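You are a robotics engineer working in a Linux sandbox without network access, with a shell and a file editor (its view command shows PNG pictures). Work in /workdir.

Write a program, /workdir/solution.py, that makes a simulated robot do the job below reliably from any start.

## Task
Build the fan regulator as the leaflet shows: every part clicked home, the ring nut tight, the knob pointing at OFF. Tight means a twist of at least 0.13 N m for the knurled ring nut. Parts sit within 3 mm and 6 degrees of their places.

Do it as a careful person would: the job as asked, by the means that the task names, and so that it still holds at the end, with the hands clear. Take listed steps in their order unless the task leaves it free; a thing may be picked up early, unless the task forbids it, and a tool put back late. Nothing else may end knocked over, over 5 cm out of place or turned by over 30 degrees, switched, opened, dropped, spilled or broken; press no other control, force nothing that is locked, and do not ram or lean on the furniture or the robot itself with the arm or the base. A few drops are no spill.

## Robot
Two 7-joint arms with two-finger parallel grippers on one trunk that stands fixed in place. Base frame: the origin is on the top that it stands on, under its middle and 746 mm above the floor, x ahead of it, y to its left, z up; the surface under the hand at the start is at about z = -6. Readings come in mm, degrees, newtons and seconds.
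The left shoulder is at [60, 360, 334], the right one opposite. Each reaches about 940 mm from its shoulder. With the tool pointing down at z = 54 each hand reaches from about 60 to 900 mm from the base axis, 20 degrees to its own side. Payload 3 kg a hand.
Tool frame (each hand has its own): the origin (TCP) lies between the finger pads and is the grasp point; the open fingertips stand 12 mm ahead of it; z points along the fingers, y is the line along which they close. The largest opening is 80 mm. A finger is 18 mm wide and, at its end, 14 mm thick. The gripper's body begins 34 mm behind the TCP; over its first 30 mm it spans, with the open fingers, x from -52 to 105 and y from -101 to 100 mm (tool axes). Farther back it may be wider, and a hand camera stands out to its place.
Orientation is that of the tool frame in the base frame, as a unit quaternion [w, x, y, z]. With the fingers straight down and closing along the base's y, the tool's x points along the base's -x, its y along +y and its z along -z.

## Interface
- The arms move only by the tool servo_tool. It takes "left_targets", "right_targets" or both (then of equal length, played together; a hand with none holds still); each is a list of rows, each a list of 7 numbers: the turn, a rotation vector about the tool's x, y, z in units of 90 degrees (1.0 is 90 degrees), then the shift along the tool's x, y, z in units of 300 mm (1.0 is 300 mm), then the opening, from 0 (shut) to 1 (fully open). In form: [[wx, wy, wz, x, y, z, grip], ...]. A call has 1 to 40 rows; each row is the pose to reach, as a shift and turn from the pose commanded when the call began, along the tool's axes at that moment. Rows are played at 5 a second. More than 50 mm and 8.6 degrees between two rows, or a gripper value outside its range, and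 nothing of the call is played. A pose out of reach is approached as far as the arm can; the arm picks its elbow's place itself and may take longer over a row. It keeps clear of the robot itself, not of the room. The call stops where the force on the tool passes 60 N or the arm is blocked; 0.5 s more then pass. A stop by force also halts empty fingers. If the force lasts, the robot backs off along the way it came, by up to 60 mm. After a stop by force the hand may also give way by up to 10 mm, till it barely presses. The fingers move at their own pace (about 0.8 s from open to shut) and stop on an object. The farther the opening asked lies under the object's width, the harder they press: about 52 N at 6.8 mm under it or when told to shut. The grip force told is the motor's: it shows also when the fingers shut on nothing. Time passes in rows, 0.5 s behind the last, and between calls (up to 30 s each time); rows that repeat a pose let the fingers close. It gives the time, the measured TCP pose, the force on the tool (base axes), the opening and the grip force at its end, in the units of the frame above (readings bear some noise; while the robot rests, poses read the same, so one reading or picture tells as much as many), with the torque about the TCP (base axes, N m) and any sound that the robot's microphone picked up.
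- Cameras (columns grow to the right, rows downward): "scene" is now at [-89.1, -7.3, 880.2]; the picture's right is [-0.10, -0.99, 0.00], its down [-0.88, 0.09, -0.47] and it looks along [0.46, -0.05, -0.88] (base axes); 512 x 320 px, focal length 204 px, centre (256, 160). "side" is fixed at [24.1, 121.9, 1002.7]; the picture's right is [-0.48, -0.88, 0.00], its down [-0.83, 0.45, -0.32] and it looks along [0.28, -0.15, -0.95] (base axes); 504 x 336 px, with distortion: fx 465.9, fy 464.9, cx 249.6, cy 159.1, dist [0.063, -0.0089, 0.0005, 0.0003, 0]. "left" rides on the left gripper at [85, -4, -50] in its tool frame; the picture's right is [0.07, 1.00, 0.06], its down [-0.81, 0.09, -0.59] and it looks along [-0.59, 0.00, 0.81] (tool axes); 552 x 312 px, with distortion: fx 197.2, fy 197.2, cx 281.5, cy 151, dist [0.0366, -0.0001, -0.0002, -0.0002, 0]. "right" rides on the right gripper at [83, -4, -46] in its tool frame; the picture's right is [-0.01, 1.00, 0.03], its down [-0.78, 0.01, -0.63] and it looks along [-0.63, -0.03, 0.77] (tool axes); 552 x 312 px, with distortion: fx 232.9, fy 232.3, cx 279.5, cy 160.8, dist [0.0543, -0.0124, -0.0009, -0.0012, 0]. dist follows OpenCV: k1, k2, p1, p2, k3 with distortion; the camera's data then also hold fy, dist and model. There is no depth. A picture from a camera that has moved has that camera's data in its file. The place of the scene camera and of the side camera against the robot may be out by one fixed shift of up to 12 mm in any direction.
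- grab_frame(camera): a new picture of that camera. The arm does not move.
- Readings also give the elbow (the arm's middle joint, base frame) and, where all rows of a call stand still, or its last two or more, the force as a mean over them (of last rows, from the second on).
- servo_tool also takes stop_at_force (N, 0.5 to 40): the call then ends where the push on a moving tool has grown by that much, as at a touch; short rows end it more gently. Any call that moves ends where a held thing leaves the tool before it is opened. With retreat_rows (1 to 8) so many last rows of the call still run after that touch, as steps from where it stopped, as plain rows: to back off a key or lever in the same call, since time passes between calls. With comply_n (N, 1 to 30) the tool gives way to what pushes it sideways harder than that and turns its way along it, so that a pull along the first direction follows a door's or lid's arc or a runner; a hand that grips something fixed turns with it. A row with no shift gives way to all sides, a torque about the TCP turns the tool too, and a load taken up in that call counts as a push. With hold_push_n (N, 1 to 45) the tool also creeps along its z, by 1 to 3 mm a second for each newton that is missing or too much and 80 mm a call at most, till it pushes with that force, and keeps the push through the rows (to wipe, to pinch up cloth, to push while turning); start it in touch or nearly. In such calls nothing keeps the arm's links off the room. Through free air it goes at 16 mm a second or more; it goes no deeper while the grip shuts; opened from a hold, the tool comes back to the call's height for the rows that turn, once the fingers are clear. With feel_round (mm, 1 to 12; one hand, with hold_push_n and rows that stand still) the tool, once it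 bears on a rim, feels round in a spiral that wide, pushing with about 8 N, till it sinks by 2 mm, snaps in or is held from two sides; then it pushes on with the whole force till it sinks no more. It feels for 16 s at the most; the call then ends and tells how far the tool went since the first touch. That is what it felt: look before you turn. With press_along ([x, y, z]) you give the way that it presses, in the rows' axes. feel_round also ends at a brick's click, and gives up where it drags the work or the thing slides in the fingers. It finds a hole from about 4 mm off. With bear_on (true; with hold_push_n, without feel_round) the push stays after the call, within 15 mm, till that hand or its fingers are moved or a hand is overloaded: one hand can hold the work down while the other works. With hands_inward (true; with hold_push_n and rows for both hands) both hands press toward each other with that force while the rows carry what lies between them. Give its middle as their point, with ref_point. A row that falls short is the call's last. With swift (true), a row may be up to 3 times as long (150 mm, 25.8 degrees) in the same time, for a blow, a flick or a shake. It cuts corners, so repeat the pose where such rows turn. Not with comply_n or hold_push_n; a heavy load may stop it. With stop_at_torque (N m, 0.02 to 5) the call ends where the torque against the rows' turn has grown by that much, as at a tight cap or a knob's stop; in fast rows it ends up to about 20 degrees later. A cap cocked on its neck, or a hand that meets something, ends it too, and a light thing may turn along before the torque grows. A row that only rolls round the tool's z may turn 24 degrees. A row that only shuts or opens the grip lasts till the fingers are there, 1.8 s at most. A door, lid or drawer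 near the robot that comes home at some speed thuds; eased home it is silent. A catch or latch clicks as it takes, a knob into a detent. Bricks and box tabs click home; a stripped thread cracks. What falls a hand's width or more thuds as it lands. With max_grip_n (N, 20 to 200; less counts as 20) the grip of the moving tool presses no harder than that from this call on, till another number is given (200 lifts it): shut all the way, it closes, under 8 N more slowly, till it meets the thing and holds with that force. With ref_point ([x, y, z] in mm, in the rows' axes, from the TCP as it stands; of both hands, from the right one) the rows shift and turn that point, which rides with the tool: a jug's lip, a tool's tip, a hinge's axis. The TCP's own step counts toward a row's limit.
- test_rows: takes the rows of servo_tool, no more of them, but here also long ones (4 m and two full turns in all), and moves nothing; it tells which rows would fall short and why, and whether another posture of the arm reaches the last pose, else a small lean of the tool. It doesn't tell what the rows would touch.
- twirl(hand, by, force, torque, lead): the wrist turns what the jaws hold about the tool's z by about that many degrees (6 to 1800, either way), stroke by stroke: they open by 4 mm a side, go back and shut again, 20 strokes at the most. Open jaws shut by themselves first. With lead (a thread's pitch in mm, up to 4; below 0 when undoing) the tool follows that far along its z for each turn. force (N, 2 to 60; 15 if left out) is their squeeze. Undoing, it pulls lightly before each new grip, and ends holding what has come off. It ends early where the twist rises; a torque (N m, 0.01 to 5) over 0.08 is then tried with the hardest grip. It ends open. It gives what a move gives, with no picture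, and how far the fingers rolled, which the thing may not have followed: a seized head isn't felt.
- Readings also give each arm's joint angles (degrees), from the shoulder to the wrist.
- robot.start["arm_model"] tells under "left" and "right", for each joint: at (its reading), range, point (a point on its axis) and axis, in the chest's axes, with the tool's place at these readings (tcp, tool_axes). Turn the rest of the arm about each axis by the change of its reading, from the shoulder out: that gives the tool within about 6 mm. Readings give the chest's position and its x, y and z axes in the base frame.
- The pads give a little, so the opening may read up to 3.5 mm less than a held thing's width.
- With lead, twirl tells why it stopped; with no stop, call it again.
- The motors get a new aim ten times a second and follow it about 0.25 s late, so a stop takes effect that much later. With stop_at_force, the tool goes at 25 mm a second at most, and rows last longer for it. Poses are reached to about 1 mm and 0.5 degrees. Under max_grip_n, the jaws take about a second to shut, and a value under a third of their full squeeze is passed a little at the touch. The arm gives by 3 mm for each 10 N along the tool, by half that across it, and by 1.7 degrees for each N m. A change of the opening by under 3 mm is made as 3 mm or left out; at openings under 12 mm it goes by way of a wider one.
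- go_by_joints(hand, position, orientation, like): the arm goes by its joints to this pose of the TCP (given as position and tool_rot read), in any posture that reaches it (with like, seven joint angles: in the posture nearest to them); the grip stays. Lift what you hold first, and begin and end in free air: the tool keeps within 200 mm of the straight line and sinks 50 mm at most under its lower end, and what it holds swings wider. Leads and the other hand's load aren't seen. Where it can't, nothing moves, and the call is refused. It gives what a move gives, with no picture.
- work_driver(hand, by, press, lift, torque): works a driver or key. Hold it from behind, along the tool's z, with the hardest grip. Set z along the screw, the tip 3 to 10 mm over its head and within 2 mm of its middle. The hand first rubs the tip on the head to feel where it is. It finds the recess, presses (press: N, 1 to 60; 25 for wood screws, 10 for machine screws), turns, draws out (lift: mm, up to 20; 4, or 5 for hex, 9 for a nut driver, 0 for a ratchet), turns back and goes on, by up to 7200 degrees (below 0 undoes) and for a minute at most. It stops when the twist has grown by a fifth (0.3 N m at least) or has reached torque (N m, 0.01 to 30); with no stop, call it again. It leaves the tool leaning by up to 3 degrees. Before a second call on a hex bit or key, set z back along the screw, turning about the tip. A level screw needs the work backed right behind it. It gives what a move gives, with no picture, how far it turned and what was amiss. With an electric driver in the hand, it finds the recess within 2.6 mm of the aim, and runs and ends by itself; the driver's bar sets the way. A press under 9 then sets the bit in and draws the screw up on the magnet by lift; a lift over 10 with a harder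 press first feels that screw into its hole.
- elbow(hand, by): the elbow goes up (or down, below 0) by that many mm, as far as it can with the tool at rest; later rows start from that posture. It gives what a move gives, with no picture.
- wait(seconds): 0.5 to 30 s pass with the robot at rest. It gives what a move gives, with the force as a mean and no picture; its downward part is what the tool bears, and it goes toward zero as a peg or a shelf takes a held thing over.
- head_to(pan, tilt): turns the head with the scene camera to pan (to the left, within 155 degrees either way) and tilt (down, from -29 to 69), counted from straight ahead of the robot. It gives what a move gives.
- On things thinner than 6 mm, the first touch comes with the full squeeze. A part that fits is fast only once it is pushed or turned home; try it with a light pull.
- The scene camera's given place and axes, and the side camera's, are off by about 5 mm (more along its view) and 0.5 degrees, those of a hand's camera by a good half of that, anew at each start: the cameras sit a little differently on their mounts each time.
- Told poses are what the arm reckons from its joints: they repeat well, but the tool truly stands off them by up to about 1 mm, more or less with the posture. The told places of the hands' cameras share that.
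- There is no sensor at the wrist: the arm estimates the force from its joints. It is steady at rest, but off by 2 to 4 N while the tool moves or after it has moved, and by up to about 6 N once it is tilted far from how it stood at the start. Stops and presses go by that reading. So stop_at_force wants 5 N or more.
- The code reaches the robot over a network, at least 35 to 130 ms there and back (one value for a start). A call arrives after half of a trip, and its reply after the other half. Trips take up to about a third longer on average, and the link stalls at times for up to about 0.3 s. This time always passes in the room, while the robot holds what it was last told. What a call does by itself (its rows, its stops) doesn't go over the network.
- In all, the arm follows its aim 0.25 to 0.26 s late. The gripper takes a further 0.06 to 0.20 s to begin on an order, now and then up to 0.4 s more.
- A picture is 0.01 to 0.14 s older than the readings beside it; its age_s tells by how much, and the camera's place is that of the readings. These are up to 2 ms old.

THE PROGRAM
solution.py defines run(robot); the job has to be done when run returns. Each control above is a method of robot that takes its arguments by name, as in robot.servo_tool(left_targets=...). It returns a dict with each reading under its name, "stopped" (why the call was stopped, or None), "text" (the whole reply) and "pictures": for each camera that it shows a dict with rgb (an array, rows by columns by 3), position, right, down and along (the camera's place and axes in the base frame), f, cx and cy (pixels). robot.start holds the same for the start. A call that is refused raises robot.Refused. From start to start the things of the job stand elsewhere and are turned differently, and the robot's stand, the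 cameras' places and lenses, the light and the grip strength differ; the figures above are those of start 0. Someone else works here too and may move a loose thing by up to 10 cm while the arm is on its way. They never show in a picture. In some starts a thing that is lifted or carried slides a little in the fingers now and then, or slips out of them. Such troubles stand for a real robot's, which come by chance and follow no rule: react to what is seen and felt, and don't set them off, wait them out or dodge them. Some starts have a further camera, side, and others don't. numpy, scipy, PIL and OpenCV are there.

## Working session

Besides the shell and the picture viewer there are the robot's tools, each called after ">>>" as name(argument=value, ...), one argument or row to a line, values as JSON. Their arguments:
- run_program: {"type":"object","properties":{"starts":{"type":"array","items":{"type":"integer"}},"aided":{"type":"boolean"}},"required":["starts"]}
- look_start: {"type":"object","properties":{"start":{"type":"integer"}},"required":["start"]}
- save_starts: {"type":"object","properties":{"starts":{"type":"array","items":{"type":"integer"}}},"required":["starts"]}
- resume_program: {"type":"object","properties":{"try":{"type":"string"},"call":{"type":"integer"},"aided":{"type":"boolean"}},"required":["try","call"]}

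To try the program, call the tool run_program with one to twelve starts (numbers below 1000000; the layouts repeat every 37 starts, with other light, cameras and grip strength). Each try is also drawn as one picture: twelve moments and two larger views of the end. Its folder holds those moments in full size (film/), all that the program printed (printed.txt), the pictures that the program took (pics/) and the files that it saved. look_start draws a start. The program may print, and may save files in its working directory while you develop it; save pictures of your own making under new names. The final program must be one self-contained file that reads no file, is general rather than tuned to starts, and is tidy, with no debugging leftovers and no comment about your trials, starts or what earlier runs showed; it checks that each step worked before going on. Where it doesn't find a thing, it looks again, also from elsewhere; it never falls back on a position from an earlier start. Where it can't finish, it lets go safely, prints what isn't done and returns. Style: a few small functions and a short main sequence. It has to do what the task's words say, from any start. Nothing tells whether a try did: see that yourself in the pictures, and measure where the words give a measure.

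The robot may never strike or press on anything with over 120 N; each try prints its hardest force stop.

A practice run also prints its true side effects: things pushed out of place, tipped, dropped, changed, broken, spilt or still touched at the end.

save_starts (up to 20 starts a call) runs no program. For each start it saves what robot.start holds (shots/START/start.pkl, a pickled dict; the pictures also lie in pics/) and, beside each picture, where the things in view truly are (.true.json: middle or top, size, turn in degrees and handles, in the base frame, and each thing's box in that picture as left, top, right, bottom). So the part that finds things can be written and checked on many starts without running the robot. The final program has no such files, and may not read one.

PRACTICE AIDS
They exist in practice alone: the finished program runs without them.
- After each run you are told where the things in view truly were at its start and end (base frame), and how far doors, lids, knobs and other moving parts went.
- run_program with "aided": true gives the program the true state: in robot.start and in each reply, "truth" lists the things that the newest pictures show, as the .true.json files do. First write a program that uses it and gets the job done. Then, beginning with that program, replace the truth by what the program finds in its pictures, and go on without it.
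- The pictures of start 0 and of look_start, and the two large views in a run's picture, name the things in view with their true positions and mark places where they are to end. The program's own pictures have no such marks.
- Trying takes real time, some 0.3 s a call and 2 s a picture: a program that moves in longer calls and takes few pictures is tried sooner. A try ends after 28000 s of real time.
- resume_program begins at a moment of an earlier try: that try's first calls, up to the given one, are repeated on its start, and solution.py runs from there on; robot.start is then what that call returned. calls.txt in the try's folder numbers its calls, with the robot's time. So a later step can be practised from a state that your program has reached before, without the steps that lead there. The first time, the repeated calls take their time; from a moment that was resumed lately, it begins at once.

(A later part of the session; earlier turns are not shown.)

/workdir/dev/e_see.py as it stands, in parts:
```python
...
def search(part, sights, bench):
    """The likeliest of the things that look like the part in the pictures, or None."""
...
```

```bash
cd /workdir/dev && cat h_work.py; cat dbg.py; cat x9.py; cat ev.sh lg.sh sp.sh ed.py
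```

```text
# ---------------------------------------------------------------- picking up and setting down

def recognise(bench, part, views, place):
    """Measures the part near the place and notes it there if it fits well enough; tells whether it does."""
    sights = bench.sights(views)
    thing, quality = measure(part, sights, bench, place)
    log(" locate", [s.view.arm.side[0] + str(s.view.index) for s in sights][::2], "q%.2f a%.2f" % (quality, agreement(part, thing, sights, bench.screens(part)) if thing else 0), versus(part, thing))  # DEBUG
    least = max(0.36 - 0.04 * sum(doubted is part for doubted, _ in bench.doubts), 0.2)
    least += np.clip(bench.nest.like(MAT).distance(place) - 90, 0, 30) / 120
    if part is TERMINAL and bench.nest.distance(place) < 20:  # It has the board's colour.
        least = 0.5
    if quality < least or agreement(part, thing, sights, bench.screens(part)) < -0.2:
        return False
    if part is NUT and thing.pose[2, 2] < 0:
        thing = thing.at(thing.frame(2 * part.middle) @ FLIPS[1])
    rim = thing.outer(part.shape.edges[:, :3])
    gap = (rim[:, 2] - bench.floor(rim)).min()
    bench.loose[part] = thing.at(shift(-gap * Z) @ thing.pose) if abs(gap) < 2.5 else thing
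    return True


def locate(bench, part):
    """Measures the part from close by, if it can with the arm that is likely to take it."""
    place, rough = bench.loose[part].outer(part.middle), best_move(bench, part, easy_grasps)
    bench.use(rough.arm if rough else bench.active)
    if not recognise(bench, part, look_around(bench, bench.arms, place), place):
        bench.doubts.append((part, place))
        raise Failed(f"the {part.name} is not where it seemed to be")


def look_again(bench, part):
    """Looks for a part that was lost: in its seat if it may have dropped there, then all over the table."""
    seat = bench.seated(part).outer(part.middle)
    views = look_around(bench, [bench.active], seat)
    follow_nest(bench, views)
    if not (part in bench.handled and recognise(bench, part, views, seat)):
        take_stock(bench, views + survey(bench))
    if part not in bench.loose:
        raise Failed(f"the {part.name} is not in sight")


def lower(arm, pose, tolerance):
    """Moves straight to the pose and stops at a touch, which may come early by the tolerance."""
    if not arm.move(pose, 8, stop_at_force=8) and arm.is_at(pose, 4, 4):
        arm.settle(pose)
    if not arm.is_at(pose, tolerance, 4):
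        log("   lower stopped", arm.position - pose[:3, 3], arm.force, arm.reply["stopped"], arm.look().index)  # DEBUG
        raise Failed("the hand met something on its way down")


def rise(bench, arm):
    arm.move(raised(arm.pose, bench.above(arm, arm.pose)[2, 3]), 15)


def check_grip(arm, grasp):
    if not -4.5 < arm.width - grasp.width < (2 if grasp.final else 12):
        raise Failed(f"the hand holds {arm.width:.0f} mm instead of {grasp.width:.0f} mm")


def reach_for(bench, part):
    """Brings a hand over the part for the best move that its arm can follow; gives that move, or None."""
    bench.out_of_reach.clear()
    for _ in range(15):
        move = best_move(bench, part, easy_grasps) or best_move(bench, part, awkward_grasps)
        if not move or bench.go_above(move.arm, move.grasp.pose, move.grasp.opening):
            return move
        bench.out_of_reach.append(move)
    return None


def drag(bench, part):
    """Draws a part that the jaws can't get round into the open."""
    for _, arm, pose, way in sorted(drags(bench, part), key=lambda option: -option[0])[:15]:
        if bench.go_above(arm, pose, 0):
            lower(arm, shift(5 * Z) @ pose, 6)
            arm.move(shift(-5 * Z) @ pose, 2.5, stop_at_force=6)
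            log(" DRAG", arm.side, way, arm.position - pose[:3, 3], arm.force, arm.look().index)  # DEBUG
            arm.move(shift(-1.5 * Z) @ arm.pose)
            arm.move(shift(way) @ arm.pose, 5, stop_at_force=20)
            log("  dragged", arm.position - pose[:3, 3], arm.force, arm.look().index, brief(tru(part)))  # DEBUG
            bench.loose[part] = bench.loose[part].at(shift(way) @ bench.loose[part].pose)
            return rise(bench, arm)
    raise Failed(f"no way to take the {part.name} was found")


def pick_up(bench, part, arm, grasp):
    lower(arm, grasp.pose, 3)
    arm.set_opening(0)
    bench.handled.add(part)
    held = inv(arm.pose) @ grasp.pose @ grasp.held
    arm.load = bench.loose[part].at(placed(grasp.held, [held[0, 3], grasp.held[1, 3], held[2, 3]]))
    log(" picked", arm.side, "tilt %.0f->%.0f cost %.1f" % (angle_between(arm.pose[:3, 2], -Z), grasp.tilt, grasp.cost), "FINAL" * int(grasp.final), "w %.1f/%.1f" % (arm.width, grasp.width), "t%d" % arm.reply["t"], "call", arm.robot.n)  # DEBUG
    check_grip(arm, grasp)


def let_go(bench, arm):
    arm.set_opening(arm.width + 9)
    arm.load = None
    rise(bench, arm)


def carry(bench, arm, poses):
    """Lifts the load and takes it to above the first of the hand's poses that it can reach; gives that pose."""
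    rise(bench, arm)
    for pose in itertools.islice(poses, 12):
        if bench.go_above(arm, pose, arm.opening):
            return pose
    raise Failed("the part can't be carried there")


def put_down(bench, part, arm, poses):
    """Sets the held part down with the hand at one of these poses; again and more firmly if it clings to a pad."""
    pose, load = carry(bench, arm, poses), arm.load
    for depth in (0, 3, 3, 3):
        lower(arm, shift(-depth * Z) @ pose, 14)
        bench.loose[part] = load.at(arm.pose @ load.pose)
        if norm(arm.position - pose[:3, 3]) > 1 or arm.width < 3 or depth: log("  put down", "CLINGS" * bool(depth), arm.position - pose[:3, 3], arm.force, arm.width)  # DEBUG
        let_go(bench, arm)
        arm.set_opening(0)
        if arm.width < 3:
            break
    arm.set_opening(80)


def stage(bench, part, move):
    """Sets the held part down in the open, turned as the move has it."""
    targets = itertools.chain([move.target], (pose for _, pose in set_downs(bench, part, move.grasp, move.arm)))
    put_down(bench, part, move.arm, (target @ inv(move.arm.load.pose) for target in targets))


def recover(bench, part, move):
    """Empties the hand after a mishap: the part goes back where it lay, or else down where it is."""
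    arm = bench.active
    try:
        arm.set_opening(arm.opening)
        if arm.load and arm.width > 3 and not bench.clicked and not arm.is_at(move.grasp.pose, 5, 181):
            put_down(bench, part, arm, [move.grasp.pose])
    except Failed:
        arm.move(shift((bench.floor(arm.position) - arm.position[2]) * Z) @ arm.pose, 8, stop_at_force=8)
    if arm.load:
        let_go(bench, arm)
    rise(bench, arm)


# ---------------------------------------------------------------- seating

# Where a part is offered, from the middle of its seat outward, till it goes in.
OFFERS = np.vstack([np.zeros((2, 2)), circle(2.2)[[0, 6, 2, 8, 4, 10]], np.zeros(2), circle(4.4)])


def refit(thing, views, slack, others=()):
    """The thing fitted where it should be, or farther off if it fits clearly better there; and how well."""
    near, far = (fit(thing, views, slack, (*first, 3, 2, 1.5, 1.5), others) for first in [(), (14, 7)])
    refit.debug = "q%.2f/%.2f" % (near[1], far[1])  # DEBUG
    return far if far[1] > near[1] + 0.1 else near


def follow_load(arm, part, view):
    """Measures how far the part has slid down in the fingers."""
    in_hand = copy.copy(view)
    in_hand.tool = np.eye(4)
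    load, quality = refit(arm.load, [in_hand], [0.3, 0.1, 3, 0.3, 3, 4] if part is KNOB else [0.1, 0.1, 3, 0.2, 0.3, 0.2])
    log("  load", view.index, refit.debug, load.outer(part.middle) - arm.load.outer(part.middle), rotvec_of(load.pose @ inv(arm.load.pose)).round(1), versus(part, load.at(view.tool @ load.pose)))  # DEBUG
    if quality < 0.3:
        raise Failed(f"the {part.name} has slipped")
    arm.load = load


def follow_nest(bench, views, least=0.0):
    """Corrects the nest's place by the largest part on it, if that has moved by at least so much."""
    if not views:
        return
    hosts = [bench.seated(part) for part in (COVER, BOARD) if part in bench.fitted] + [bench.nest]
    host, load = hosts[0], bench.active.load
    others = [thing for thing in bench.built() if thing.corners()[:, 2].max() > host.corners()[:, 2].max()]
    found, quality = refit(host, views, [3, 3, 1, 0, 0, 1], others + ([load.at(views[0].tool @ load.pose)] if load else []))
    found = placed(found.pose, [*found.position[:2], host.position[2]])
    log("  host", len(views), refit.debug, (found[:2, 3] - host.position[:2]).round(1), rotvec_of(found @ inv(host.pose))[2:].round(1))  # DEBUG
    if quality > 0.45 and not are_near(found, host.pose, least, least):
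        bench.nests = {arm: nest.at(found @ inv(host.pose) @ nest.pose) for arm, nest in bench.nests.items()}


def insert(bench, part, move):
    """Lowers the part into its seat, or the nut to just over its thread.

    Where the part lands on the rim, it is lifted and offered a little aside.
    """
    def hand(*offset):
        return bench.nest.pose @ shift(*offset) @ seat @ inv(arm.load.pose)

    arm, seat, height, rim = move.arm, inv(bench.nest.pose) @ move.target, part.lead, 3.8
    carry(bench, arm, [hand(0, 0, 0)])
    check_grip(arm, move.grasp)
    view = arm.look()
    follow_load(arm, part, view)
    follow_nest(bench, [view], least=1.5)
    for x, y in OFFERS:
        lower(arm, hand(x, y, height), 4)
        arm.move(hand(x, y, 13.5 if part is NUT else -8), 2.5, stop_at_force=6)
        check_grip(arm, move.grasp)
        height = arm.position[2] - hand(0, 0, 0)[2, 3]
        log("  touch", (inv(bench.nest.pose) @ arm.pose @ arm.load.pose - seat)[:3, 3].round(1), arm.force, *bench.sounds, arm.look().index, versus(part, bench.seated(part)))  # DEBUG
        if bench.clicked or height < (16.5 if part is NUT else rim - 1.5):
            return
        arm.move(shift(3 * Z) @ arm.pose)
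        rim, height = np.clip(height, rim, 5), height + 2.5
    raise Failed(f"the {part.name} does not go into its seat")


def press(arm, force):
    """Pushes down till something clicks or the force is reached, then eases off."""
    clicks = arm.sounds.count("snap")
    trace = []  # DEBUG
    for _ in range(14):
        if arm.sounds.count("snap") > clicks or arm.force[2] > force or arm.move(shift(-2.5 * Z) @ arm.pose, 1.5):
            break
        trace.append("%.1f/%.0f" % (arm.position[2], arm.force[2]))  # DEBUG
    for _ in range(4):
        if arm.force[2] > 7:
            arm.move(shift(0.3 * (arm.force[2] - 3) * Z) @ arm.pose, 2)
    log("  press", *trace[:1], *trace[-2:], *arm.sounds or ["NO CLICK"])  # DEBUG


def press_with_fingertips(bench, part):
    """Presses on the part's top: on the switch by its shaft, on the board and the cover from beside the switch."""
    arm, top = bench.active, bench.seated(part).outer(part.shape.high[2] * Z if part is SWITCH else 2 * part.middle)
    arm.opening = 0 if part.small else 34
    log("  FINGERTIPS", part.name)  # DEBUG
    poses = [hand_pose(top, bearing(bench.nest.pose[:3, 0]) + yaw) for yaw in (0, 180)]
    pose = carry(bench, arm, sorted(poses, key=arm.strain))
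    lower(arm, shift(20 * Z) @ pose, 3)
    arm.move(pose, 2.5, stop_at_force=6)
    press(arm, 52)
    rise(bench, arm)


def mend(bench):
    """After something was heard to pop loose, presses on each fitted part that can still be reached."""
    hidden = {COVER: set(PARTS[:PARTS.index(COVER)]) - {SWITCH}, DIAL: {COVER}, NUT: {NUT}, KNOB: {SWITCH}}
    bench.sounds.clear()
    for part in bench.fitted:
        if not any(part in hidden.get(other, ()) for other in bench.fitted):
            press_with_fingertips(bench, part)


def screw_on(bench, arm):
    """Lets the nut settle on its thread and turns it down till it withstands about twice the twist asked for.

    The hand turns about the middle of the base's play, so that its wobble doesn't lever the switch out.
    """
    axis = bench.nest.position + np.clip(bench.middles[arm] - bench.nest.position, -1.5, 1.5)
    lowest = (bench.seated(NUT).pose @ inv(arm.load.pose))[2, 3] + 0.8
    first, lead, stops, rolled = min(arm.position[2], lowest + 8), 1.5 * arm.load.scale, 0, 0
    while rolled < 6000:
        axis[2] = max(first - lead * rolled / 360, lowest)
        arm.set_opening(NUT.size[0] + 10)
        arm.raise_elbow()
        lower(arm, hand_pose(axis, bearing(-arm.pose[:3, 0])), 5)
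        reply = arm.call("twirl", hand=arm.side, by=300, force=30, torque=0.25, lead=lead)
        log("  twirl", reply.get("fingers rolled"), (reply["stopped"] or "")[-30:], arm.position - axis, arm.force, arm.joints[2], *arm.sounds, arm.look().index, brief(tru(NUT)))  # DEBUG
        if "come off" in str(reply["stopped"]):
            bench.sounds.append("pop")
        stops = stops + 1 if "torque asked for" in str(reply["stopped"]) else 0
        if stops > 1 and reply["fingers rolled"] < 90:
            return True
        rolled += max(reply.get("fingers rolled", 0), 40)
    return False


def inspect(bench, part):
    """Measures the nest and the part on it from several sides; gives the part's pose against its seat."""
    views = look_around(bench, [bench.active], bench.seated(part).outer(2 * part.middle))
    if not views:
        raise Failed(f"the {part.name} can't be seen")
    if part not in (BOARD, COVER):
        follow_nest(bench, views)
    found, quality = refit(bench.loose[part], views, [1, 1, 3, 2, 2, 5], bench.built())
    if part is KNOB:
        found, quality = refined(part, found, views, bench.built())
    log("  inspect", views[0].index, refit.debug, (found.position - bench.seated(part).position).round(1), rotvec_of(inv(bench.nest.pose) @ found.pose).round(1), *bench.sounds, versus(part, found))  # DEBUG
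    bench.loose[part] = found
    return views, quality


def sits_right(bench, part):
    """Whether the part was measured in its seat and pointing the right way."""
    off = inv(bench.seated(part).pose) @ bench.loose[part].pose
    yaw = 0 if part is NUT else min(abs(bearing((off @ spin)[:3, 0])) for spin in part.ways_round)
    return norm(off[:3, 3]) < 2.5 and angle_between(off[:3, 2], Z) < 3.5 and yaw < 3


def confirm(bench, part, fast):
    """Looks whether the part is in its seat, presses it home if it isn't fast yet, and notes it as fitted."""
    views, quality = inspect(bench, part)
    seated = quality > 0.3 and sits_right(bench, part) or bench.clicked and part not in (DIAL, NUT, KNOB)
    if seated and not fast and part is not NUT:
        press_with_fingertips(bench, part)
        fast = "snap" in bench.sounds
    if seated and fast:
        del bench.loose[part]
        bench.fitted.append(part)
        if part in (BOARD, COVER):
            follow_nest(bench, views)
        if "pop" in bench.sounds:
            mend(bench)
    log("  FITTED" if part in bench.fitted else "  NOT FITTED", "seated" if seated else "UNSEATED")  # DEBUG


def mount(bench, part, move):
    """Seats the held part and makes it fast. A nut or knob that is on the shaft already is only turned."""
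    arm = move.arm
    if part.round and norm(bench.nest.inner(bench.loose[part].position)[:2]) < 3:
        arm.play(arm.sweep(arm.pose, placed(move.target @ inv(arm.load.pose), arm.position)))
    else:
        insert(bench, part, move)
    if part is NUT:
        fast = screw_on(bench, arm)
    else:
        press(arm, 0 if bench.clicked else 20 if part is DIAL else 46)
        fast = bench.clicked or part is DIAL
    bench.loose[part] = bench.seated(part)
    let_go(bench, arm)
    confirm(bench, part, fast)


# ---------------------------------------------------------------- the job

STEPS = 12  # How often a part may be taken up, to stand it up, to seat it or after a mishap.


def advance(bench, part):
    """Finds the part and takes it one step nearer to its seat."""
    move, lost = None, part not in bench.loose
    try:
        if lost:
            look_again(bench, part)
        locate(bench, part)
        if lost and part not in (DIAL, NUT) and sits_right(bench, part):
            confirm(bench, part, bench.clicked)
        elif move := reach_for(bench, part):
            bench.tried.append(move)
            pick_up(bench, part, move.arm, move.grasp)
            (mount if move.grasp.final else stage)(bench, part, move)
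        else:
            drag(bench, part)
    except Failed as failure:
        print(f"Looking again: {failure}.")
        log(" FAILED", failure, "t%d" % bench.active.reply["t"], "call", bench.active.robot.n, *bench.sounds)  # DEBUG
        recover(bench, part, move)
        bench.loose.pop(part, None)


def build(bench):
    for arm in bench.arms:
        lifted = raised(arm.pose, 320)
        arm.play(through(arm.pose, [lifted, shift(min(540 - lifted[0, 3], 0) * X) @ lifted]))
        park(bench, arm)
    take_stock(bench, find_bench(bench))
    for part in PARTS:
        TAG[0] = part.name; log(part.name, "t%d" % bench.active.reply["t"], "call", bench.active.robot.n)  # DEBUG
        bench.sounds.clear()
        bench.tried.clear()
        for _ in range(STEPS):
            if part not in bench.fitted:
                advance(bench, part)
        if part not in bench.fitted and KEEP_GOING: log("GAVE UP", part.name); continue  # DEBUG
        if part not in bench.fitted:
            raise Failed(f"the {part.name} could not be fitted")


def run(robot):
    bench = Bench(robot)
    try:
        build(bench)
    except Failed as failure:
        print(f"Stopped: {failure}. Not fitted:", ", ".join(part.name for part in PARTS if part not in bench.fitted))
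    with contextlib.suppress(Failed):
        park(bench, bench.active)


import pickle,time,traceback,os
np.set_printoptions(suppress=True,linewidth=200,precision=2)
LOG=[]; TAG=['']; TRUTH={}
_logf=open('log.txt','w')
def log(*a): print(*a,file=_logf,flush=True)
def _look(arm):
    r=arm.robot.grab_frame(camera=arm.side); p=dict(r['pictures'][arm.side])
    if r.get('heard'): log('HEARD IN LOOK',r['heard'])
    v=View(p,camera_pose(p)@inv(arm.told_mount),arm); v.index=len(LOG); v.truth=r.get('truth')
    TRUTH.update({t['name']:t for t in v.truth or []})
    LOG.append(dict(tag=TAG[0],side=arm.side,pic=p,tool=v.tool,width=arm.width,told=arm.told_mount,mount=arm.mount,truth=r.get('truth'),q=arm.joints,t=arm.reply['t']))
    return v
Arm.look=_look
def dump(): pickle.dump(LOG,open('shots.pkl','wb'))
TNAME={'cover':'regulator cover','ring nut':'knurled ring nut','knob':'regulator knob'}
def tru(part): return TRUTH.get(TNAME.get(part.name,part.name))
def brief(t): return t and [t[k] for k in ('centre','yaw','tilt','foot_top_z')]
def versus(part,thing):
    t=tru(part)
    if not thing: return 'none'
    c=thing.outer(part.shape.high[2]/2*Z); tilt=angle_between(thing.pose[:3,2],Z)
    if not t: return '@%s tilt %.0f'%(c.round(1),tilt)
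    return 'err %s tilt %.0f/%d'%((c-t['centre']).round(1),tilt,t['tilt'])+(' yaw %.0f'%wrap(bearing(thing.pose[:3,0])-t['yaw']) if tilt<10 else '')
class Spy:
    def __init__(s,robot): s._r=robot; s.start=robot.start; s.Refused=robot.Refused; s.n=0; s.f=open('spy.txt','w')
    def __getattr__(s,name):
        def call(**kw):
            s.n+=1; r=getattr(s._r,name)(**kw)
            side=kw.get('hand') or ('left' if 'left_targets' in kw else 'right')
            if name not in ('grab_frame','test_rows'):
                extra={k:v for k,v in r.items() if not k.startswith(('left','right','chest','head')) and k not in ('text','pictures','truth','t','stopped')}
                print(s.n,'t%.0f'%r['t'],name,side[0],{k:(len(v) if 'targets' in k else v) for k,v in kw.items() if k!='hand'},*[r[side+k] for k in ('_position','_contact_force','_moment','_width','_grip_force')],np.round(r[side+'_joint angles']).astype(int).tolist(),r['stopped'] or '',extra or '',file=s.f,flush=True)
            return r
        return call
KEEP_GOING=False
run2=globals().get('run')
def run(robot):
    TRUTH.update({t['name']:t for t in robot.start.get('truth') or []}); t0=time.time()
    try: run2(Spy(robot))
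    except Exception: log(traceback.format_exc()); print('EXC')
    finally: dump(); log('real %.0f cpu %.0f pics %d'%(time.time()-t0,time.process_time(),len(LOG)))
import numpy as np
from scipy.spatial.transform import Rotation as Ro
f=open('log.txt','w')
def log(*a): print(*a,file=f,flush=True)
S={}; Z=np.array([0,0,1.])
CASES=[('right',(308.38,181.79),.937),('left',(343.06,-22.47),.966),('left',(330.8,-77.1),.964),('left',(345.91,27.86),.978)]
def pose(r):
    H=S['H']; w,x,y,z=r[H+'_tool_rot']; return np.array(r[H+'_position']),Ro.from_quat([x,y,z,w])
def go(robot,p,R,step,grip=0,**kw):
    H=S['H']; p0,R0=pose(S['r']); d=R0.inv().apply(p-p0); w=(R0.inv()*R).as_rotvec(degrees=True)
    n=int(max(np.linalg.norm(d)/step,np.linalg.norm(w)/8))+1
    S['r']=r=robot.servo_tool(**{H+'_targets':[[*(w*(k+1)/n/90),*(d*(k+1)/n/300),grip] for k in range(n)]},**kw)
    if r.get('heard'): log('      heard',r['heard'],r[H+'_position'],r[H+'_width'],r[H+'_contact_force'])
    return r
def level(R):
    x=-R.apply([1,0,0]); return Ro.from_rotvec([0,0,np.arctan2(x[1],x[0])])*Ro.from_rotvec([0,np.pi,0])
def setup(robot):
    S['r']=robot.start
    H,c,s=min(CASES,key=lambda k:np.linalg.norm(np.array(robot.start[k[0]+'_position'])-[*k[1],73])); S['H']=H
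    return H,c,s
def T(robot,tag):
    H=S['H']; r=robot.grab_frame(camera=H); q=S['r']; log(' ',tag,q[H+'_position'],q[H+'_contact_force'],q[H+'_width'],np.round(q[H+'_joint angles']).astype(int).tolist(),[(t['centre'],t['yaw'],t['tilt']) for t in r['truth'] if t['name'] in('knurled ring nut','rotary switch')],q.get('heard') or '',q.get('fingers rolled',''),(q['stopped'] or '')[:26])
def roll(robot,c,z0,z1,by,grip,step=22):
    H=S['H']; p0,R0=pose(S['r']); n=int(abs(by)/step)+1; rows=[]
    d=R0.inv().apply(np.r_[c,z1]-p0)
    for k in range(1,n+1): rows.append([0,0,by*k/n/90,0,0,(z0-z1)*k/n/300,grip])
    try: S['r']=r=robot.servo_tool(**{H+'_targets':rows})
    except robot.Refused as e: log('refused',e); return roll(robot,c,z0,z1,by,grip,8)
    return r
def settle(robot,goal,grip):
    R=level(pose(S['r'])[1]); go(robot,goal,R,8,grip=grip)
    for _ in range(3):
        p=pose(S['r'])[0]
        if np.linalg.norm(p-goal)>0.5: go(robot,p+.6*(goal-p),R,8,grip=grip)
def show(tag,c):
    H=S['H']; q=S['r']; log(' ',tag,(np.array(q[H+'_position'])-[*c,0]).round(1),q[H+'_contact_force'],q[H+'_width'],q[H+'_grip_force'],np.round(q[H+'_joint angles']).astype(int)[[0,2,6]],q.get('heard') or '',(q['stopped'] or '')[:40])
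    for w in str(q.get('heard')).replace(',',' ').split():
        if w in('pop','snap'): S['out']=w=='pop'
def resnap(robot,c,z):
    R=level(pose(S['r'])[1]); top=np.r_[c,92]
    go(robot,top,R,8,grip=.42); go(robot,top,R,8); r=go(robot,top-20*Z,R,2.5,stop_at_force=6)
    for _ in range(3):
        if r.get('heard'): break
        r=go(robot,pose(r)[0]-2.5*Z,R,1.5)
    go(robot,top,R,4); go(robot,top,R,4,grip=.42); S['out']=False
def run(robot):
    H,c,s=setup(robot); top,R0=pose(robot.start); z=top[2]-4.6; lead=1.5*s; S['out']=False; O=30/80
    go(robot,top,R0,5,grip=O); settle(robot,np.r_[c,z],O)
    for k in range(7):
        roll(robot,c,z,z,-100 if k==0 else -260,O); show('back',c)
        if abs(S['r'][H+'_joint angles'][2])>30: S['r']=robot.elbow(hand=H,by=150)
        for name,g,kw in [('full',0,dict(max_grip_n=200)),('20N',0,dict(max_grip_n=20)),('pos',20.5/80,dict(max_grip_n=200))]*2:
            settle(robot,np.r_[c,z],O)
            S['r']=robot.servo_tool(**{H+'_targets':[[0]*6+[g]]},**kw); show(name,c)
            S['r']=robot.servo_tool(**{H+'_targets':[[0]*6+[O]]})
            if S['r'].get('heard'): show('   open',c)
            if S['out']: resnap(robot,c,z)
        settle(robot,np.r_[c,z],O)
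        S['r']=robot.servo_tool(**{H+'_targets':[[0]*7]},max_grip_n=20); show('grip',c)
        roll(robot,c,z,z-lead*260/360,260,0); z-=lead*260/360; show('ROLL',c)
        S['r']=robot.servo_tool(**{H+'_targets':[[0]*6+[O]]}); show('   open',c); T(robot,'')
        if S['out']: resnap(robot,c,z)
#!/bin/bash
for d in /workdir/runs/$1*; do echo "== $(basename $d)"; grep -E "stopped|PARK BY|DRAG|FINGERTIPS|pop|thud|crack|GAVE|NOT FITTED|FAILED|Trace|CLINGS|missed|refused" $d/log.txt | sed 's/\.0\([],]\)/\1/g; s/  */ /g; s/; the commanded pose[a-z ]*//; s/\[ /[/g' | cut -c1-170 | head -${2:-14}; done
#!/bin/bash
cat /workdir/runs/$1*/log.txt | grep -v -E "^True|options" | sed 's/\.0\([],]\)/\1/g; s/  */ /g; s/; the commanded pose[a-z ]*//; s/\[ /[/g' | cut -c1-${2:-260}
#!/bin/bash
awk -v a=$2 -v b=$3 '$1>=a && $1<=b' /workdir/runs/$1/spy.txt | sed "s/  */ /g; s/\[ /[/g; s/servo_tool //; s/'[a-z]*_targets': //; s/, /,/g" | cut -c1-${4:-230}
def sub(f,a,b,n=1):
    s=open(f).read(); assert s.count(a)==n,(f,a[:60],s.count(a)); open(f,'w').write(s.replace(a,b))
def between(f,a,b,new):
    s=open(f).read(); assert s.count(a)==1,(f,a,s.count(a)); i=s.index(a); j=s.index(b,i+1) if b else len(s); open(f,'w').write(s[:i]+new+s[j:])
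```

```bash
cd /workdir/runs; grep -l "leant" */spy.txt */printed.txt */calls.txt 2>/dev/null; grep -h "leant" */spy.txt | cut -c1-400 | head; ls 051_start1008; grep -c "PARK BY" 05*/log.txt 04[5-9]*/log.txt | grep -v ":0"
```

```text
023_start6/spy.txt
051_start1008/spy.txt
119 t192 servo_tool r {'right_targets': 24} [502.7, -219.6, 547.4] [-0.5, 1.3, 1.2] [-0.18, -0.08, -0.14] 80.0 0.0 [70, -22, -40, 103, -16, 94, 30] stopped in row 22 (right hand): the arm was blocked (forearm on something outside); the commanded pose is now the measured one {'the right forearm leant on something, up to 288 N': '', 'hardest press of base, trunk or arm so far': '283 N', 'stops so fa
398 t641 servo_tool r {'right_targets': 13} [495.6, -239.0, 570.2] [-1.3, 0.8, 0.1] [-0.13, -0.17, -0.17] 79.9 0.0 [64, -22, -37, 101, -14, 97, 27] stopped in row 8 (right hand): the arm was blocked (forearm on something outside); the commanded pose is now the measured one {'the right forearm leant on something, up to 84 N': '', 'hardest press of base, trunk or arm so far': '283 N', 'stops so far'
767 t1196 servo_tool r {'right_targets': 3} [390.8, -347.1, 644.0] [-0.5, 1.3, -0.8] [-0.22, -0.17, -0.16] 80.0 0.0 [32, -33, -17, 101, -10, 111, 10] stopped in row 3 (right hand): the arm was blocked (forearm on something outside); the commanded pose is now the measured one {'the right forearm leant on something, up to 33 N': '', 'hardest press of base, trunk or arm so far': '283 N', 'stops so fa
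768 t1197 servo_tool r {'right_targets': 1} [390.7, -347.1, 644.1] [-0.5, 1.4, -0.8] [-0.22, -0.17, -0.17] 80.0 0.0 [32, -33, -17, 101, -10, 111, 10]  {'the right forearm leant on something, up to 12 N': '', 'hardest press of base, trunk or arm so far': '283 N', 'stops so far': 3}
469 t789 servo_tool r {'right_targets': 6} [250.8, -91.5, 301.1] [0.7, 2.1, -0.5] [-0.31, 0.09, -0.24] 79.9 0.1 [-82, 50, 139, 157, -32, 68, -68]  {'the right forearm leant on something, up to 10 N': ''}
470 t794 go_by_joints r {'position': [432.45249743301775, -294.36161249468796, 771.7871050341273], 'orientation': [0, 0, 1, 0], 'like': [10, -2, 0, 48, 0, 134, 10]} [432.5, -294.4, 771.5] [0.4, 2.9, -0.7] [-0.38, -0.09, -0.18] 79.9 0.0 [-2, -2, 11, 48, 1, 134, 10]  {'the right forearm leant on something, up to 4 N': ''}
calls.txt
film
film.png
log.txt
pics
printed.txt
shots.pkl
solution.py
spy.txt
051_start1008/log.txt:1
045_start29/log.txt:1
045_start6/log.txt:2
```

```bash
cd /workdir/dev; grep -n -B12 -A6 "PARK BY" /workdir/runs/051_start1008/log.txt | cut -c1-220; cat > j3.py <<'E'
import re,sys,glob,numpy as np
for d in sorted(glob.glob('/workdir/runs/'+sys.argv[1]+'*')):
    J=[]
    for l in open(d+'/spy.txt'):
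        m=re.search(r'\[(-?\d+(?:, -?\d+){6})\]',l)
        if m: J.append([int(l.split()[0])]+[int(x) for x in m.group(1).split(',')])
    J=np.array(J); a=abs(J[:,3])
    print(d[-14:],len(J),'max j3',a.max(),'n>45',(a>45).sum(),'n>60',(a>60).sum(),'max j4',J[:,4].max(),'j4>160',(J[:,4]>160).sum(), 'both',((J[:,4]>155)&(a>45)).sum(), 'up-crossings45',((a[1:]>45)&(a[:-1]<=45)).sum(),'60',((a[1:]>60)&(a[:-1]<=60)).sum())
E
python j3.py 051
```

```text
74- locate ['r70', 'r72'] q0.94 a0.93 @[392.3 173.3  10. ] tilt 90
75- picked right tilt 0->0 cost 1.3  w 13.3/14.4 t635 call 377
76- locate ['r73', 'r75'] q0.88 a0.97 @[273.5 -62.1   9.8] tilt 90
77- picked right tilt 25->50 cost -3.1  w 16.0/16.9 t678 call 403
78- locate ['r76', 'r78'] q0.85 a0.97 @[ 319.4 -127.5    9.9] tilt 90
79- picked right tilt 0->0 cost 0.2  w 13.3/14.4 t724 call 430
80- locate ['r79', 'r81'] q0.89 a0.98 @[321.2 -43.2   9.6] tilt 90
81- picked right tilt 25->50 cost -3.1  w 16.0/16.9 t757 call 451
82-   ELBOW right [-15.8   7.1  61.9 166.5 -31.4  11.9 -73.6] [ 432.45 -294.36  731.79] [ 10.   -12.29   0.    69.27   0.   123.02  10.  ] [-66. -24.  46.  68.  21. 127.  -9.]
83-   ELBOW right [-15.8   7.1  61.9 166.5 -31.4  11.9 -73.6] [ 432.45 -294.36  731.79] [ 10.   -12.29   0.    69.27   0.   123.02  10.  ] [-103.   20.  137.   68.  -17.  126.   25.]
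84-   ELBOW right [-15.8   7.1  61.9 166.5 -31.4  11.9 -73.6] [ 432.45 -294.36  731.79] [ 10.   -12.29   0.    69.27   0.   123.02  10.  ] [-106.   20.  138.   69.  -16.  125.   24.]
85-   ELBOW right [-15.8   7.1  61.9 166.5 -31.4  11.9 -73.6] [ 432.45 -294.36  731.79] [ 10.   -12.29   0.    69.27   0.   123.02  10.  ] [-108.   19.  139.   69.  -15.  125.   24.]
86:   PARK BY JOINTS right [249.9 -90.9  74.6] [-15.8   7.1  61.9 166.5 -31.4  11.9 -73.6]
87-   untwist right [-82.  50. 139. 157. -32.  68. -68.] UNWIND ODD [ -1.5  -2.3  10.6  48.4   0.7 133.8   9.6]
88- locate ['r82', 'r84'] q0.77 a0.99 @[262.1 -97.7  12.7] tilt 0
89- picked right tilt 0->0 cost -7.6 FINAL w 16.3/16.9 t816 call 479
90-  load 85 q0.74/0.74 [-0.01  0.    0.43] [-0.   0.1 -0. ] @[359.5  65.4  86.2] tilt 0
91-  host 1 q0.37/0.88 [-5.3 -2. ] [0.4]
92-  touch [-0.2 -0.1  1.1] [1.2 1.9 1.8] 86 @[355.1  63.2  26.8] tilt 0
/051_start1001 559 max j3 74 n>45 23 n>60 3 max j4 171 j4>160 34 both 11 up-crossings45 9 60 3
/051_start1002 669 max j3 63 n>45 20 n>60 2 max j4 168 j4>160 63 both 10 up-crossings45 7 60 2
/051_start1003 606 max j3 53 n>45 14 n>60 0 max j4 172 j4>160 48 both 8 up-crossings45 6 60 0
/051_start1004 551 max j3 48 n>45 1 n>60 0 max j4 164 j4>160 5 both 0 up-crossings45 1 60 0
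/051_start1006 587 max j3 70 n>45 10 n>60 2 max j4 168 j4>160 32 both 1 up-crossings45 7 60 1
/051_start1008 784 max j3 139 n>45 22 n>60 3 max j4 168 j4>160 51 both 5 up-crossings45 10 60 2
/051_start1010 570 max j3 54 n>45 16 n>60 0 max j4 168 j4>160 22 both 1 up-crossings45 9 60 0
/051_start1011 1580 max j3 55 n>45 26 n>60 0 max j4 170 j4>160 22 both 4 up-crossings45 17 60 0
/051_start1012 631 max j3 53 n>45 22 n>60 0 max j4 168 j4>160 57 both 3 up-crossings45 12 60 0
/051_start1013 606 max j3 57 n>45 20 n>60 0 max j4 167 j4>160 41 both 0 up-crossings45 3 60 0
/051_start1014 601 max j3 61 n>45 9 n>60 1 max j4 168 j4>160 32 both 0 up-crossings45 7 60 1
/051_start1015 566 max j3 48 n>45 4 n>60 0 max j4 168 j4>160 5 both 0 up-crossings45 3 60 0
```

```bash
cd /workdir/dev; ./sp.sh 051_start1008 440 480 250; grep -B3 -A2 "PARK BY" /workdir/runs/045_start{29,6}/log.txt | cut -c1-220
```

```text
440 t739 r {3} [331.5,-39.4,72.4] [-1.0,1.4,-0.5] [-0.23,-0.15,-0.03] 79.9 0.2 [39,12,9,152,-7,16,25] 
443 t744 r {22} [311.8,-37.0,72.5] [1.9,3.4,0.2] [-0.51,0.23,-0.25] 79.9 0.0 [16,14,31,153,-25,17,-80] 
446 t748 r {14} [333.9,-23.0,81.5] [-0.2,2.4,-0.6] [-0.14,-0.05,-0.16] 79.9 0.1 [7,24,42,135,-21,50,-143] 
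449 t754 r {17} [324.3,-48.4,75.0] [1.2,1.8,-1.4] [-0.36,0.26,0.0] 33.3 0.0 [-16,22,59,155,33,11,-113] 
450 t756 r {7,'stop_at_force': 8} [323.4,-47.4,21.7] [1.2,0.6,-0.4] [-0.17,0.17,0.08] 33.3 0.0 [-6,33,48,152,28,2,-114] 
451 t758 r {1} [323.3,-47.5,21.8] [1.1,0.9,-0.4] [-0.15,0.16,0.12] 16.0 52.5 [-6,33,48,152,29,2,-114] 
452 t759 r {4} [323.6,-47.5,75.4] [1.4,1.6,-2.4] [-0.08,0.22,0.04] 16.0 52.9 [-16,21,59,155,34,12,-113] 
453 t760 elbow r {'by': 150} [323.9,-47.6,75.4] [1.4,1.5,-1.8] [-0.22,0.12,0.04] 16.0 52.3 [-10,19,55,154,42,14,-120] 
455 t766 r {23} [269.8,-96.9,76.1] [-0.2,1.7,-0.8] [0.02,0.04,0.11] 16.0 52.6 [4,23,32,141,19,62,23] 
456 t769 r {7,'stop_at_force': 8} [269.6,-97.7,22.4] [0.5,1.7,-0.7] [0.06,0.09,0.15] 16.0 53.6 [6,32,29,139,16,56,23] 
457 t769 r {1} [269.5,-97.7,22.6] [0.4,1.8,-0.8] [0.05,0.09,0.15] 16.0 53.5 [6,32,29,139,16,56,23] 
458 t770 r {1} [270.1,-97.7,21.9] [0.1,2.2,-1.0] [0.09,0.14,0.09] 16.0 52.9 [7,32,28,138,15,56,23] 
459 t771 r {1} [270.1,-97.7,21.9] [0.1,2.4,-1.0] [0.04,0.14,0.14] 25.2 0.0 [7,32,28,138,15,56,23] 
460 t773 r {4} [270.1,-97.7,74.4] [1.3,1.7,-1.6] [0.13,0.22,-0.06] 25.2 0.1 [4,23,32,141,19,62,23] 
461 t774 r {1} [270.1,-97.6,74.4] [1.3,1.7,-1.7] [0.14,0.23,-0.06] 0.0 41.1 [4,23,32,141,19,62,23] 
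462 t775 r {1} [270.1,-97.6,74.4] [1.3,1.5,-1.6] [0.15,0.22,-0.07] 79.9 0.1 [4,23,32,141,19,62,23] 
464 t780 r {12} [271.3,-93.0,74.4] [1.1,2.8,-1.5] [-0.54,0.17,0.07] 79.9 0.1 [10,5,37,166,-18,11,35] 
467 t786 r {22} [249.9,-90.9,74.6] [0.6,1.5,-1.2] [-0.26,0.0,-0.16] 79.9 0.1 [-16,7,62,166,-31,12,-74] 
469 t789 r {6} [250.8,-91.5,301.1] [0.7,2.1,-0.5] [-0.31,0.09,-0.24] 79.9 0.1 [-82,50,139,157,-32,68,-68] {'the right forearm leant on something,up to 10 N': ''}
470 t794 go_by_joints r {'position': [432.45249743301775,-294.36161249468796,771.7871050341273],'orientation': [0,0,1,0],'like': [10,-2,0,48,0,134,10]} [432.5,-294.4,771.5] [0.4,2.9,-0.7] [-0.38,-0.09,-0.18] 79.9 0.0 [-2,-2,11,48,1,134,10] {'the righ
472 t800 r {30} [372.8,-37.4,174.5] [1.1,3.0,-0.5] [-0.09,0.05,-0.05] 79.9 0.1 [16,7,30,134,-4,57,-126] 
473 t802 r {6} [268.7,-79.4,81.8] [1.2,2.3,-1.1] [-0.02,0.14,0.0] 79.9 0.1 [17,10,35,151,-8,41,-150] 
476 t810 r {30} [264.1,-93.7,110.4] [0.5,2.3,-1.7] [-0.43,0.12,-0.05] 33.0 0.2 [15,-7,40,166,12,23,8] 
477 t812 r {8} [261.8,-97.9,73.0] [0.6,2.5,0.3] [-0.26,0.04,-0.12] 33.0 0.0 [5,4,43,167,-19,10,65] 
478 t815 r {6,'stop_at_force': 8} [261.8,-97.6,25.8] [0.7,2.1,0.3] [-0.34,-0.06,0.03] 33.0 0.0 [28,17,12,161,-55,4,93] 
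479 t816 r {1} [261.9,-97.8,25.6] [0.6,2.6,0.0] [-0.33,-0.03,-0.02] 16.3 52.6 [27,17,13,161,-54,4,92] 
480 t818 r {4} [262.0,-98.0,80.0] [0.1,2.9,-1.2] [-0.34,-0.03,-0.24] 16.3 52.7 [-2,2,52,168,-7,11,56] 
/workdir/runs/045_start29/log.txt-   ELBOW right [ -22.     9.7   66.2  166.3  -42.9   13.3 -153.6] [ 432.74 -294.27  731.87] [ 10.   -12.29   0.    69.27  -0.   123.02  10.  ] [-114.   17.  142.   69.  -13.  124.   22.]
/workdir/runs/045_start29/log.txt-   ELBOW right [ -22.     9.7   66.2  166.3  -42.9   13.3 -153.6] [ 432.74 -294.27  731.87] [ 10.   -12.29   0.    69.27  -0.   123.02  10.  ] [-122.   16.  146.   69.  -11.  124.   20.]
/workdir/runs/045_start29/log.txt-   ELBOW right [ -22.     9.7   66.2  166.3  -42.9   13.3 -153.6] [ 432.74 -294.27  731.87] [ 10.   -12.29   0.    69.27  -0.   123.02  10.  ] [-126.   15.  149.   69.   -9.  124.   19.]
/workdir/runs/045_start29/log.txt:   PARK BY JOINTS right [240.4 -92.9  72.7] [ -22.     9.7   66.2  166.3  -42.9   13.3 -153.6]
/workdir/runs/045_start29/log.txt-   untwist right [ -78.   54.  137.  158.  -36.   71. -154.] UNWIND ODD [ -2.9  -2.3  12.1  48.2   0.6 133.7   9.8]
/workdir/runs/045_start29/log.txt- picked right tilt 0->-0 cost 0.1  w 14.5/15.5 t1455 call 848
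--
/workdir/runs/045_start6/log.txt-   ELBOW right [ 90.2  38.6 -25.6 104.7  23.9  42.3  51.4] [ 432.85 -294.44  731.77] [ 10.   -12.29   0.    69.26   0.   123.03  10.  ] [ 71. -19. -40.  69. -15. 125.  24.]
/workdir/runs/045_start6/log.txt-   ELBOW right [ 90.2  38.6 -25.6 104.7  23.9  42.3  51.4] [ 432.85 -294.44  731.77] [ 10.   -12.29   0.    69.26   0.   123.03  10.  ] [ 73. -19. -41.  69. -15. 125.  24.]
/workdir/runs/045_start6/log.txt-   ELBOW right [ 90.2  38.6 -25.6 104.7  23.9  42.3  51.4] [ 432.85 -294.44  731.77] [ 10.   -12.29   0.    69.26   0.   123.03  10.  ] [ 67. -18. -39.  69. -13. 125.  22.]
/workdir/runs/045_start6/log.txt:   PARK BY JOINTS right [317.5 230.1  93. ] [ 90.2  38.6 -25.6 104.7  23.9  42.3  51.4]
/workdir/runs/045_start6/log.txt-   untwist right [ 95.  21. -33.  99.  13.  64.  58.] UNWIND ODD [ 24.4  -2.2 -13.5  48.2  -0.6 133.9  10.3]
/workdir/runs/045_start6/log.txt- locate ['l67', 'l69'] q0.84 a0.84 err [-0.1  0.5 -0.2] tilt 90/90
--
/workdir/runs/045_start6/log.txt-   ELBOW right [ 83.9  41.  -23.9  91.   15.4  71.6  85.5] [ 432.85 -294.44  731.77] [ 10.   -12.29   0.    69.26   0.   123.03  10.  ] [ 62. -17. -36.  69. -12. 124.  21.]
/workdir/runs/045_start6/log.txt-   ELBOW right [ 83.9  41.  -23.9  91.   15.4  71.6  85.5] [ 432.85 -294.44  731.77] [ 10.   -12.29   0.    69.26   0.   123.03  10.  ] [ 63. -17. -36.  69. -12. 124.  21.]
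/workdir/runs/045_start6/log.txt-   ELBOW right [ 83.9  41.  -23.9  91.   15.4  71.6  85.5] [ 432.85 -294.44  731.77] [ 10.   -12.29   0.    69.26   0.   123.03  10.  ] [ 61. -17. -35.  69. -11. 124.  21.]
/workdir/runs/045_start6/log.txt:   PARK BY JOINTS right [328.5 201.3 125.6] [ 83.9  41.  -23.9  91.   15.4  71.6  85.5]
/workdir/runs/045_start6/log.txt-   untwist right [ 85.  30. -27.  82.  11.  91.  88.] UNWIND ODD [ 20.9  -1.8 -10.5  47.5  -0.2 134.2  10.6]
/workdir/runs/045_start6/log.txt-real 1722 cpu 128 pics 152
```

```bash
cd /workdir/dev; cat rb.py; grep -h " elbow " /workdir/runs/051_start1008/spy.txt | head -20 | cut -c1-200
```

```text
"""Rebuild the bench of a run offline from its logged pictures."""
from util import *
import tru as TR, sys, os, time
TN={'cover':'regulator cover','ring nut':'knurled ring nut','knob':'regulator knob'}
def full(): return module('a_core.py','b_fit.py','c_kit.py','d_move.py','e_see.py','f_plan.py','g_bench.py','h_work.py')
def bench(M,run):
    S=load(run); n=int(run.split('start')[1])%37
    B=M.Bench(types.SimpleNamespace(start=TR.start(n))); arms={a.side:a for a in B.arms}
    V=[]; T={}
    for i,s in enumerate(S):
        a=arms[s['side']]; a.told_mount=s['told']; a.width=s['width']; v=M.View(s['pic'],s['tool'],a); v.tag=s['tag']; v.index=i; v.truth=s.get('truth')
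        T={**T,**{t['name']:t for t in v.truth or []}}; v.T=T; V.append(v)
    pre=[v for v in V if v.tag=='']; survey=[v for v in pre if v.camera[2,3]>270]
    f=f'/tmp/rb_{run}.pkl'
    if not os.path.exists(f):
        for a in B.arms: a.mount=a.told_mount
        mat,_=M.find_mat(survey); out={}
        for a in B.arms:
            N,q=M.fit(mat.like(M.NEST),[v for v in pre if v.arm is a],[5,5,5,0,0,2,0.03,5,3,5,0.4,0.4,0.4],(16,8,5,3,2,1.5,1.5)); out[a.side]=(a.mount,N.pose,N.scale)
        out['leaflet']=M.find_leaflet(survey,N)[0].pose; pickle.dump(out,open(f,'wb'))
    out=pickle.load(open(f,'rb'))
    for a in B.arms: a.mount,P,s=out[a.side]; B.nests[a]=M.Thing(M.NEST,P,s); a.width=80
    B.leaflet=M.Thing(M.LEAFLET,out['leaflet'])
    return V,survey,B
78 t121 elbow r {'by': 150} [353.8, 88.7, 82.1] [-0.4, 1.2, -0.7] [-0.23, -0.08, -0.15] 79.9 0.1 [30, 26, 25, 129, -22, 29, -138]  
212 t381 elbow r {'by': 150} [350.1, 83.4, 96.8] [-0.3, 2.5, 0.0] [-0.34, 0.06, -0.14] 79.9 0.0 [24, 24, 31, 130, -23, 31, -137]  
365 t615 elbow r {'by': 150} [383.8, 179.3, 72.4] [2.1, 1.4, -1.7] [-0.36, 0.23, -0.14] 79.6 0.0 [42, 37, 18, 109, -18, 36, -79]  
369 t625 elbow r {'by': 150} [385.8, 164.8, 72.7] [-0.3, 1.6, -0.7] [-0.31, -0.01, -0.13] 79.6 0.1 [43, 35, 15, 111, -15, 36, -172]  
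453 t760 elbow r {'by': 150} [323.9, -47.6, 75.4] [1.4, 1.5, -1.8] [-0.22, 0.12, 0.04] 16.0 52.3 [-10, 19, 55, 154, 42, 14, -120]  
496 t838 elbow r {'by': 150} [355.2, 62.7, 90.5] [0.5, 0.5, -0.5] [-0.2, -0.03, -0.21] 25.2 0.1 [40, 20, 14, 134, -10, 27, -24]  
522 t884 elbow l {'by': 150} [279.2, -239.2, 74.1] [-0.4, 0.3, 0.0] [-0.33, -0.04, 0.19] 79.9 0.0 [60, 37, 10, 107, -10, 37, -104]  
592 t1000 elbow l {'by': 150} [431.2, 385.5, 77.9] [0.5, 1.7, 1.4] [-0.27, 0.13, 0.03] 79.9 0.1 [56, 12, -52, 159, 33, 17, 63]  
627 t1067 elbow l {'by': 150} [307.9, -64.9, 82.9] [0.8, 1.8, 0.3] [-0.39, 0.08, 0.19] 79.9 0.1 [49, 18, 10, 139, -8, 23, -145]  
669 t1136 elbow r {'by': 150} [293.0, 229.6, 72.4] [0.2, 0.6, -1.5] [-0.1, 0.12, -0.07] 79.9 0.0 [47, 39, 22, 107, -22, 38, -97]  
699 t1192 elbow l {'by': 150} [262.6, -68.3, 77.1] [-0.1, 0.1, 1.1] [-0.34, 0.11, -0.01] 79.9 0.1 [54, 17, 9, 142, -6, 21, -111]  
778 t1331 elbow r {'by': 150} [344.0, 53.3, 91.6] [0.7, 2.7, -1.9] [-0.31, 0.03, -0.11] 79.9 0.1 [42, 18, 13, 137, -9, 25, -118]  
845 t1441 elbow l {'by': 150} [320.5, -65.5, 73.1] [-1.2, -0.5, -0.4] [-0.21, -0.2, 0.04] 79.9 0.0 [38, 21, 18, 137, -16, 24, -140]  
981 t1664 elbow l {'by': 150} [374.9, -189.4, 85.4] [1.0, 1.0, 0.7] [-0.17, -0.02, 0.07] 79.9 0.1 [51, 35, 10, 108, -9, 37, -174]  
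1020 t1719 elbow l {'by': 150} [247.0, -190.1, 76.0] [0.5, 1.2, -0.3] [-0.35, 0.16, 0.05] 79.6 0.0 [81, 29, -9, 120, 8, 31, -54]  
1073 t1912 elbow l {'by': 150} [354.5, 87.9, 62.6] [-0.1, 0.4, -0.6] [-0.19, -0.09, -0.1] 32.3 0.0 [24, 13, 16, 155, -15, 13, -170]  
```

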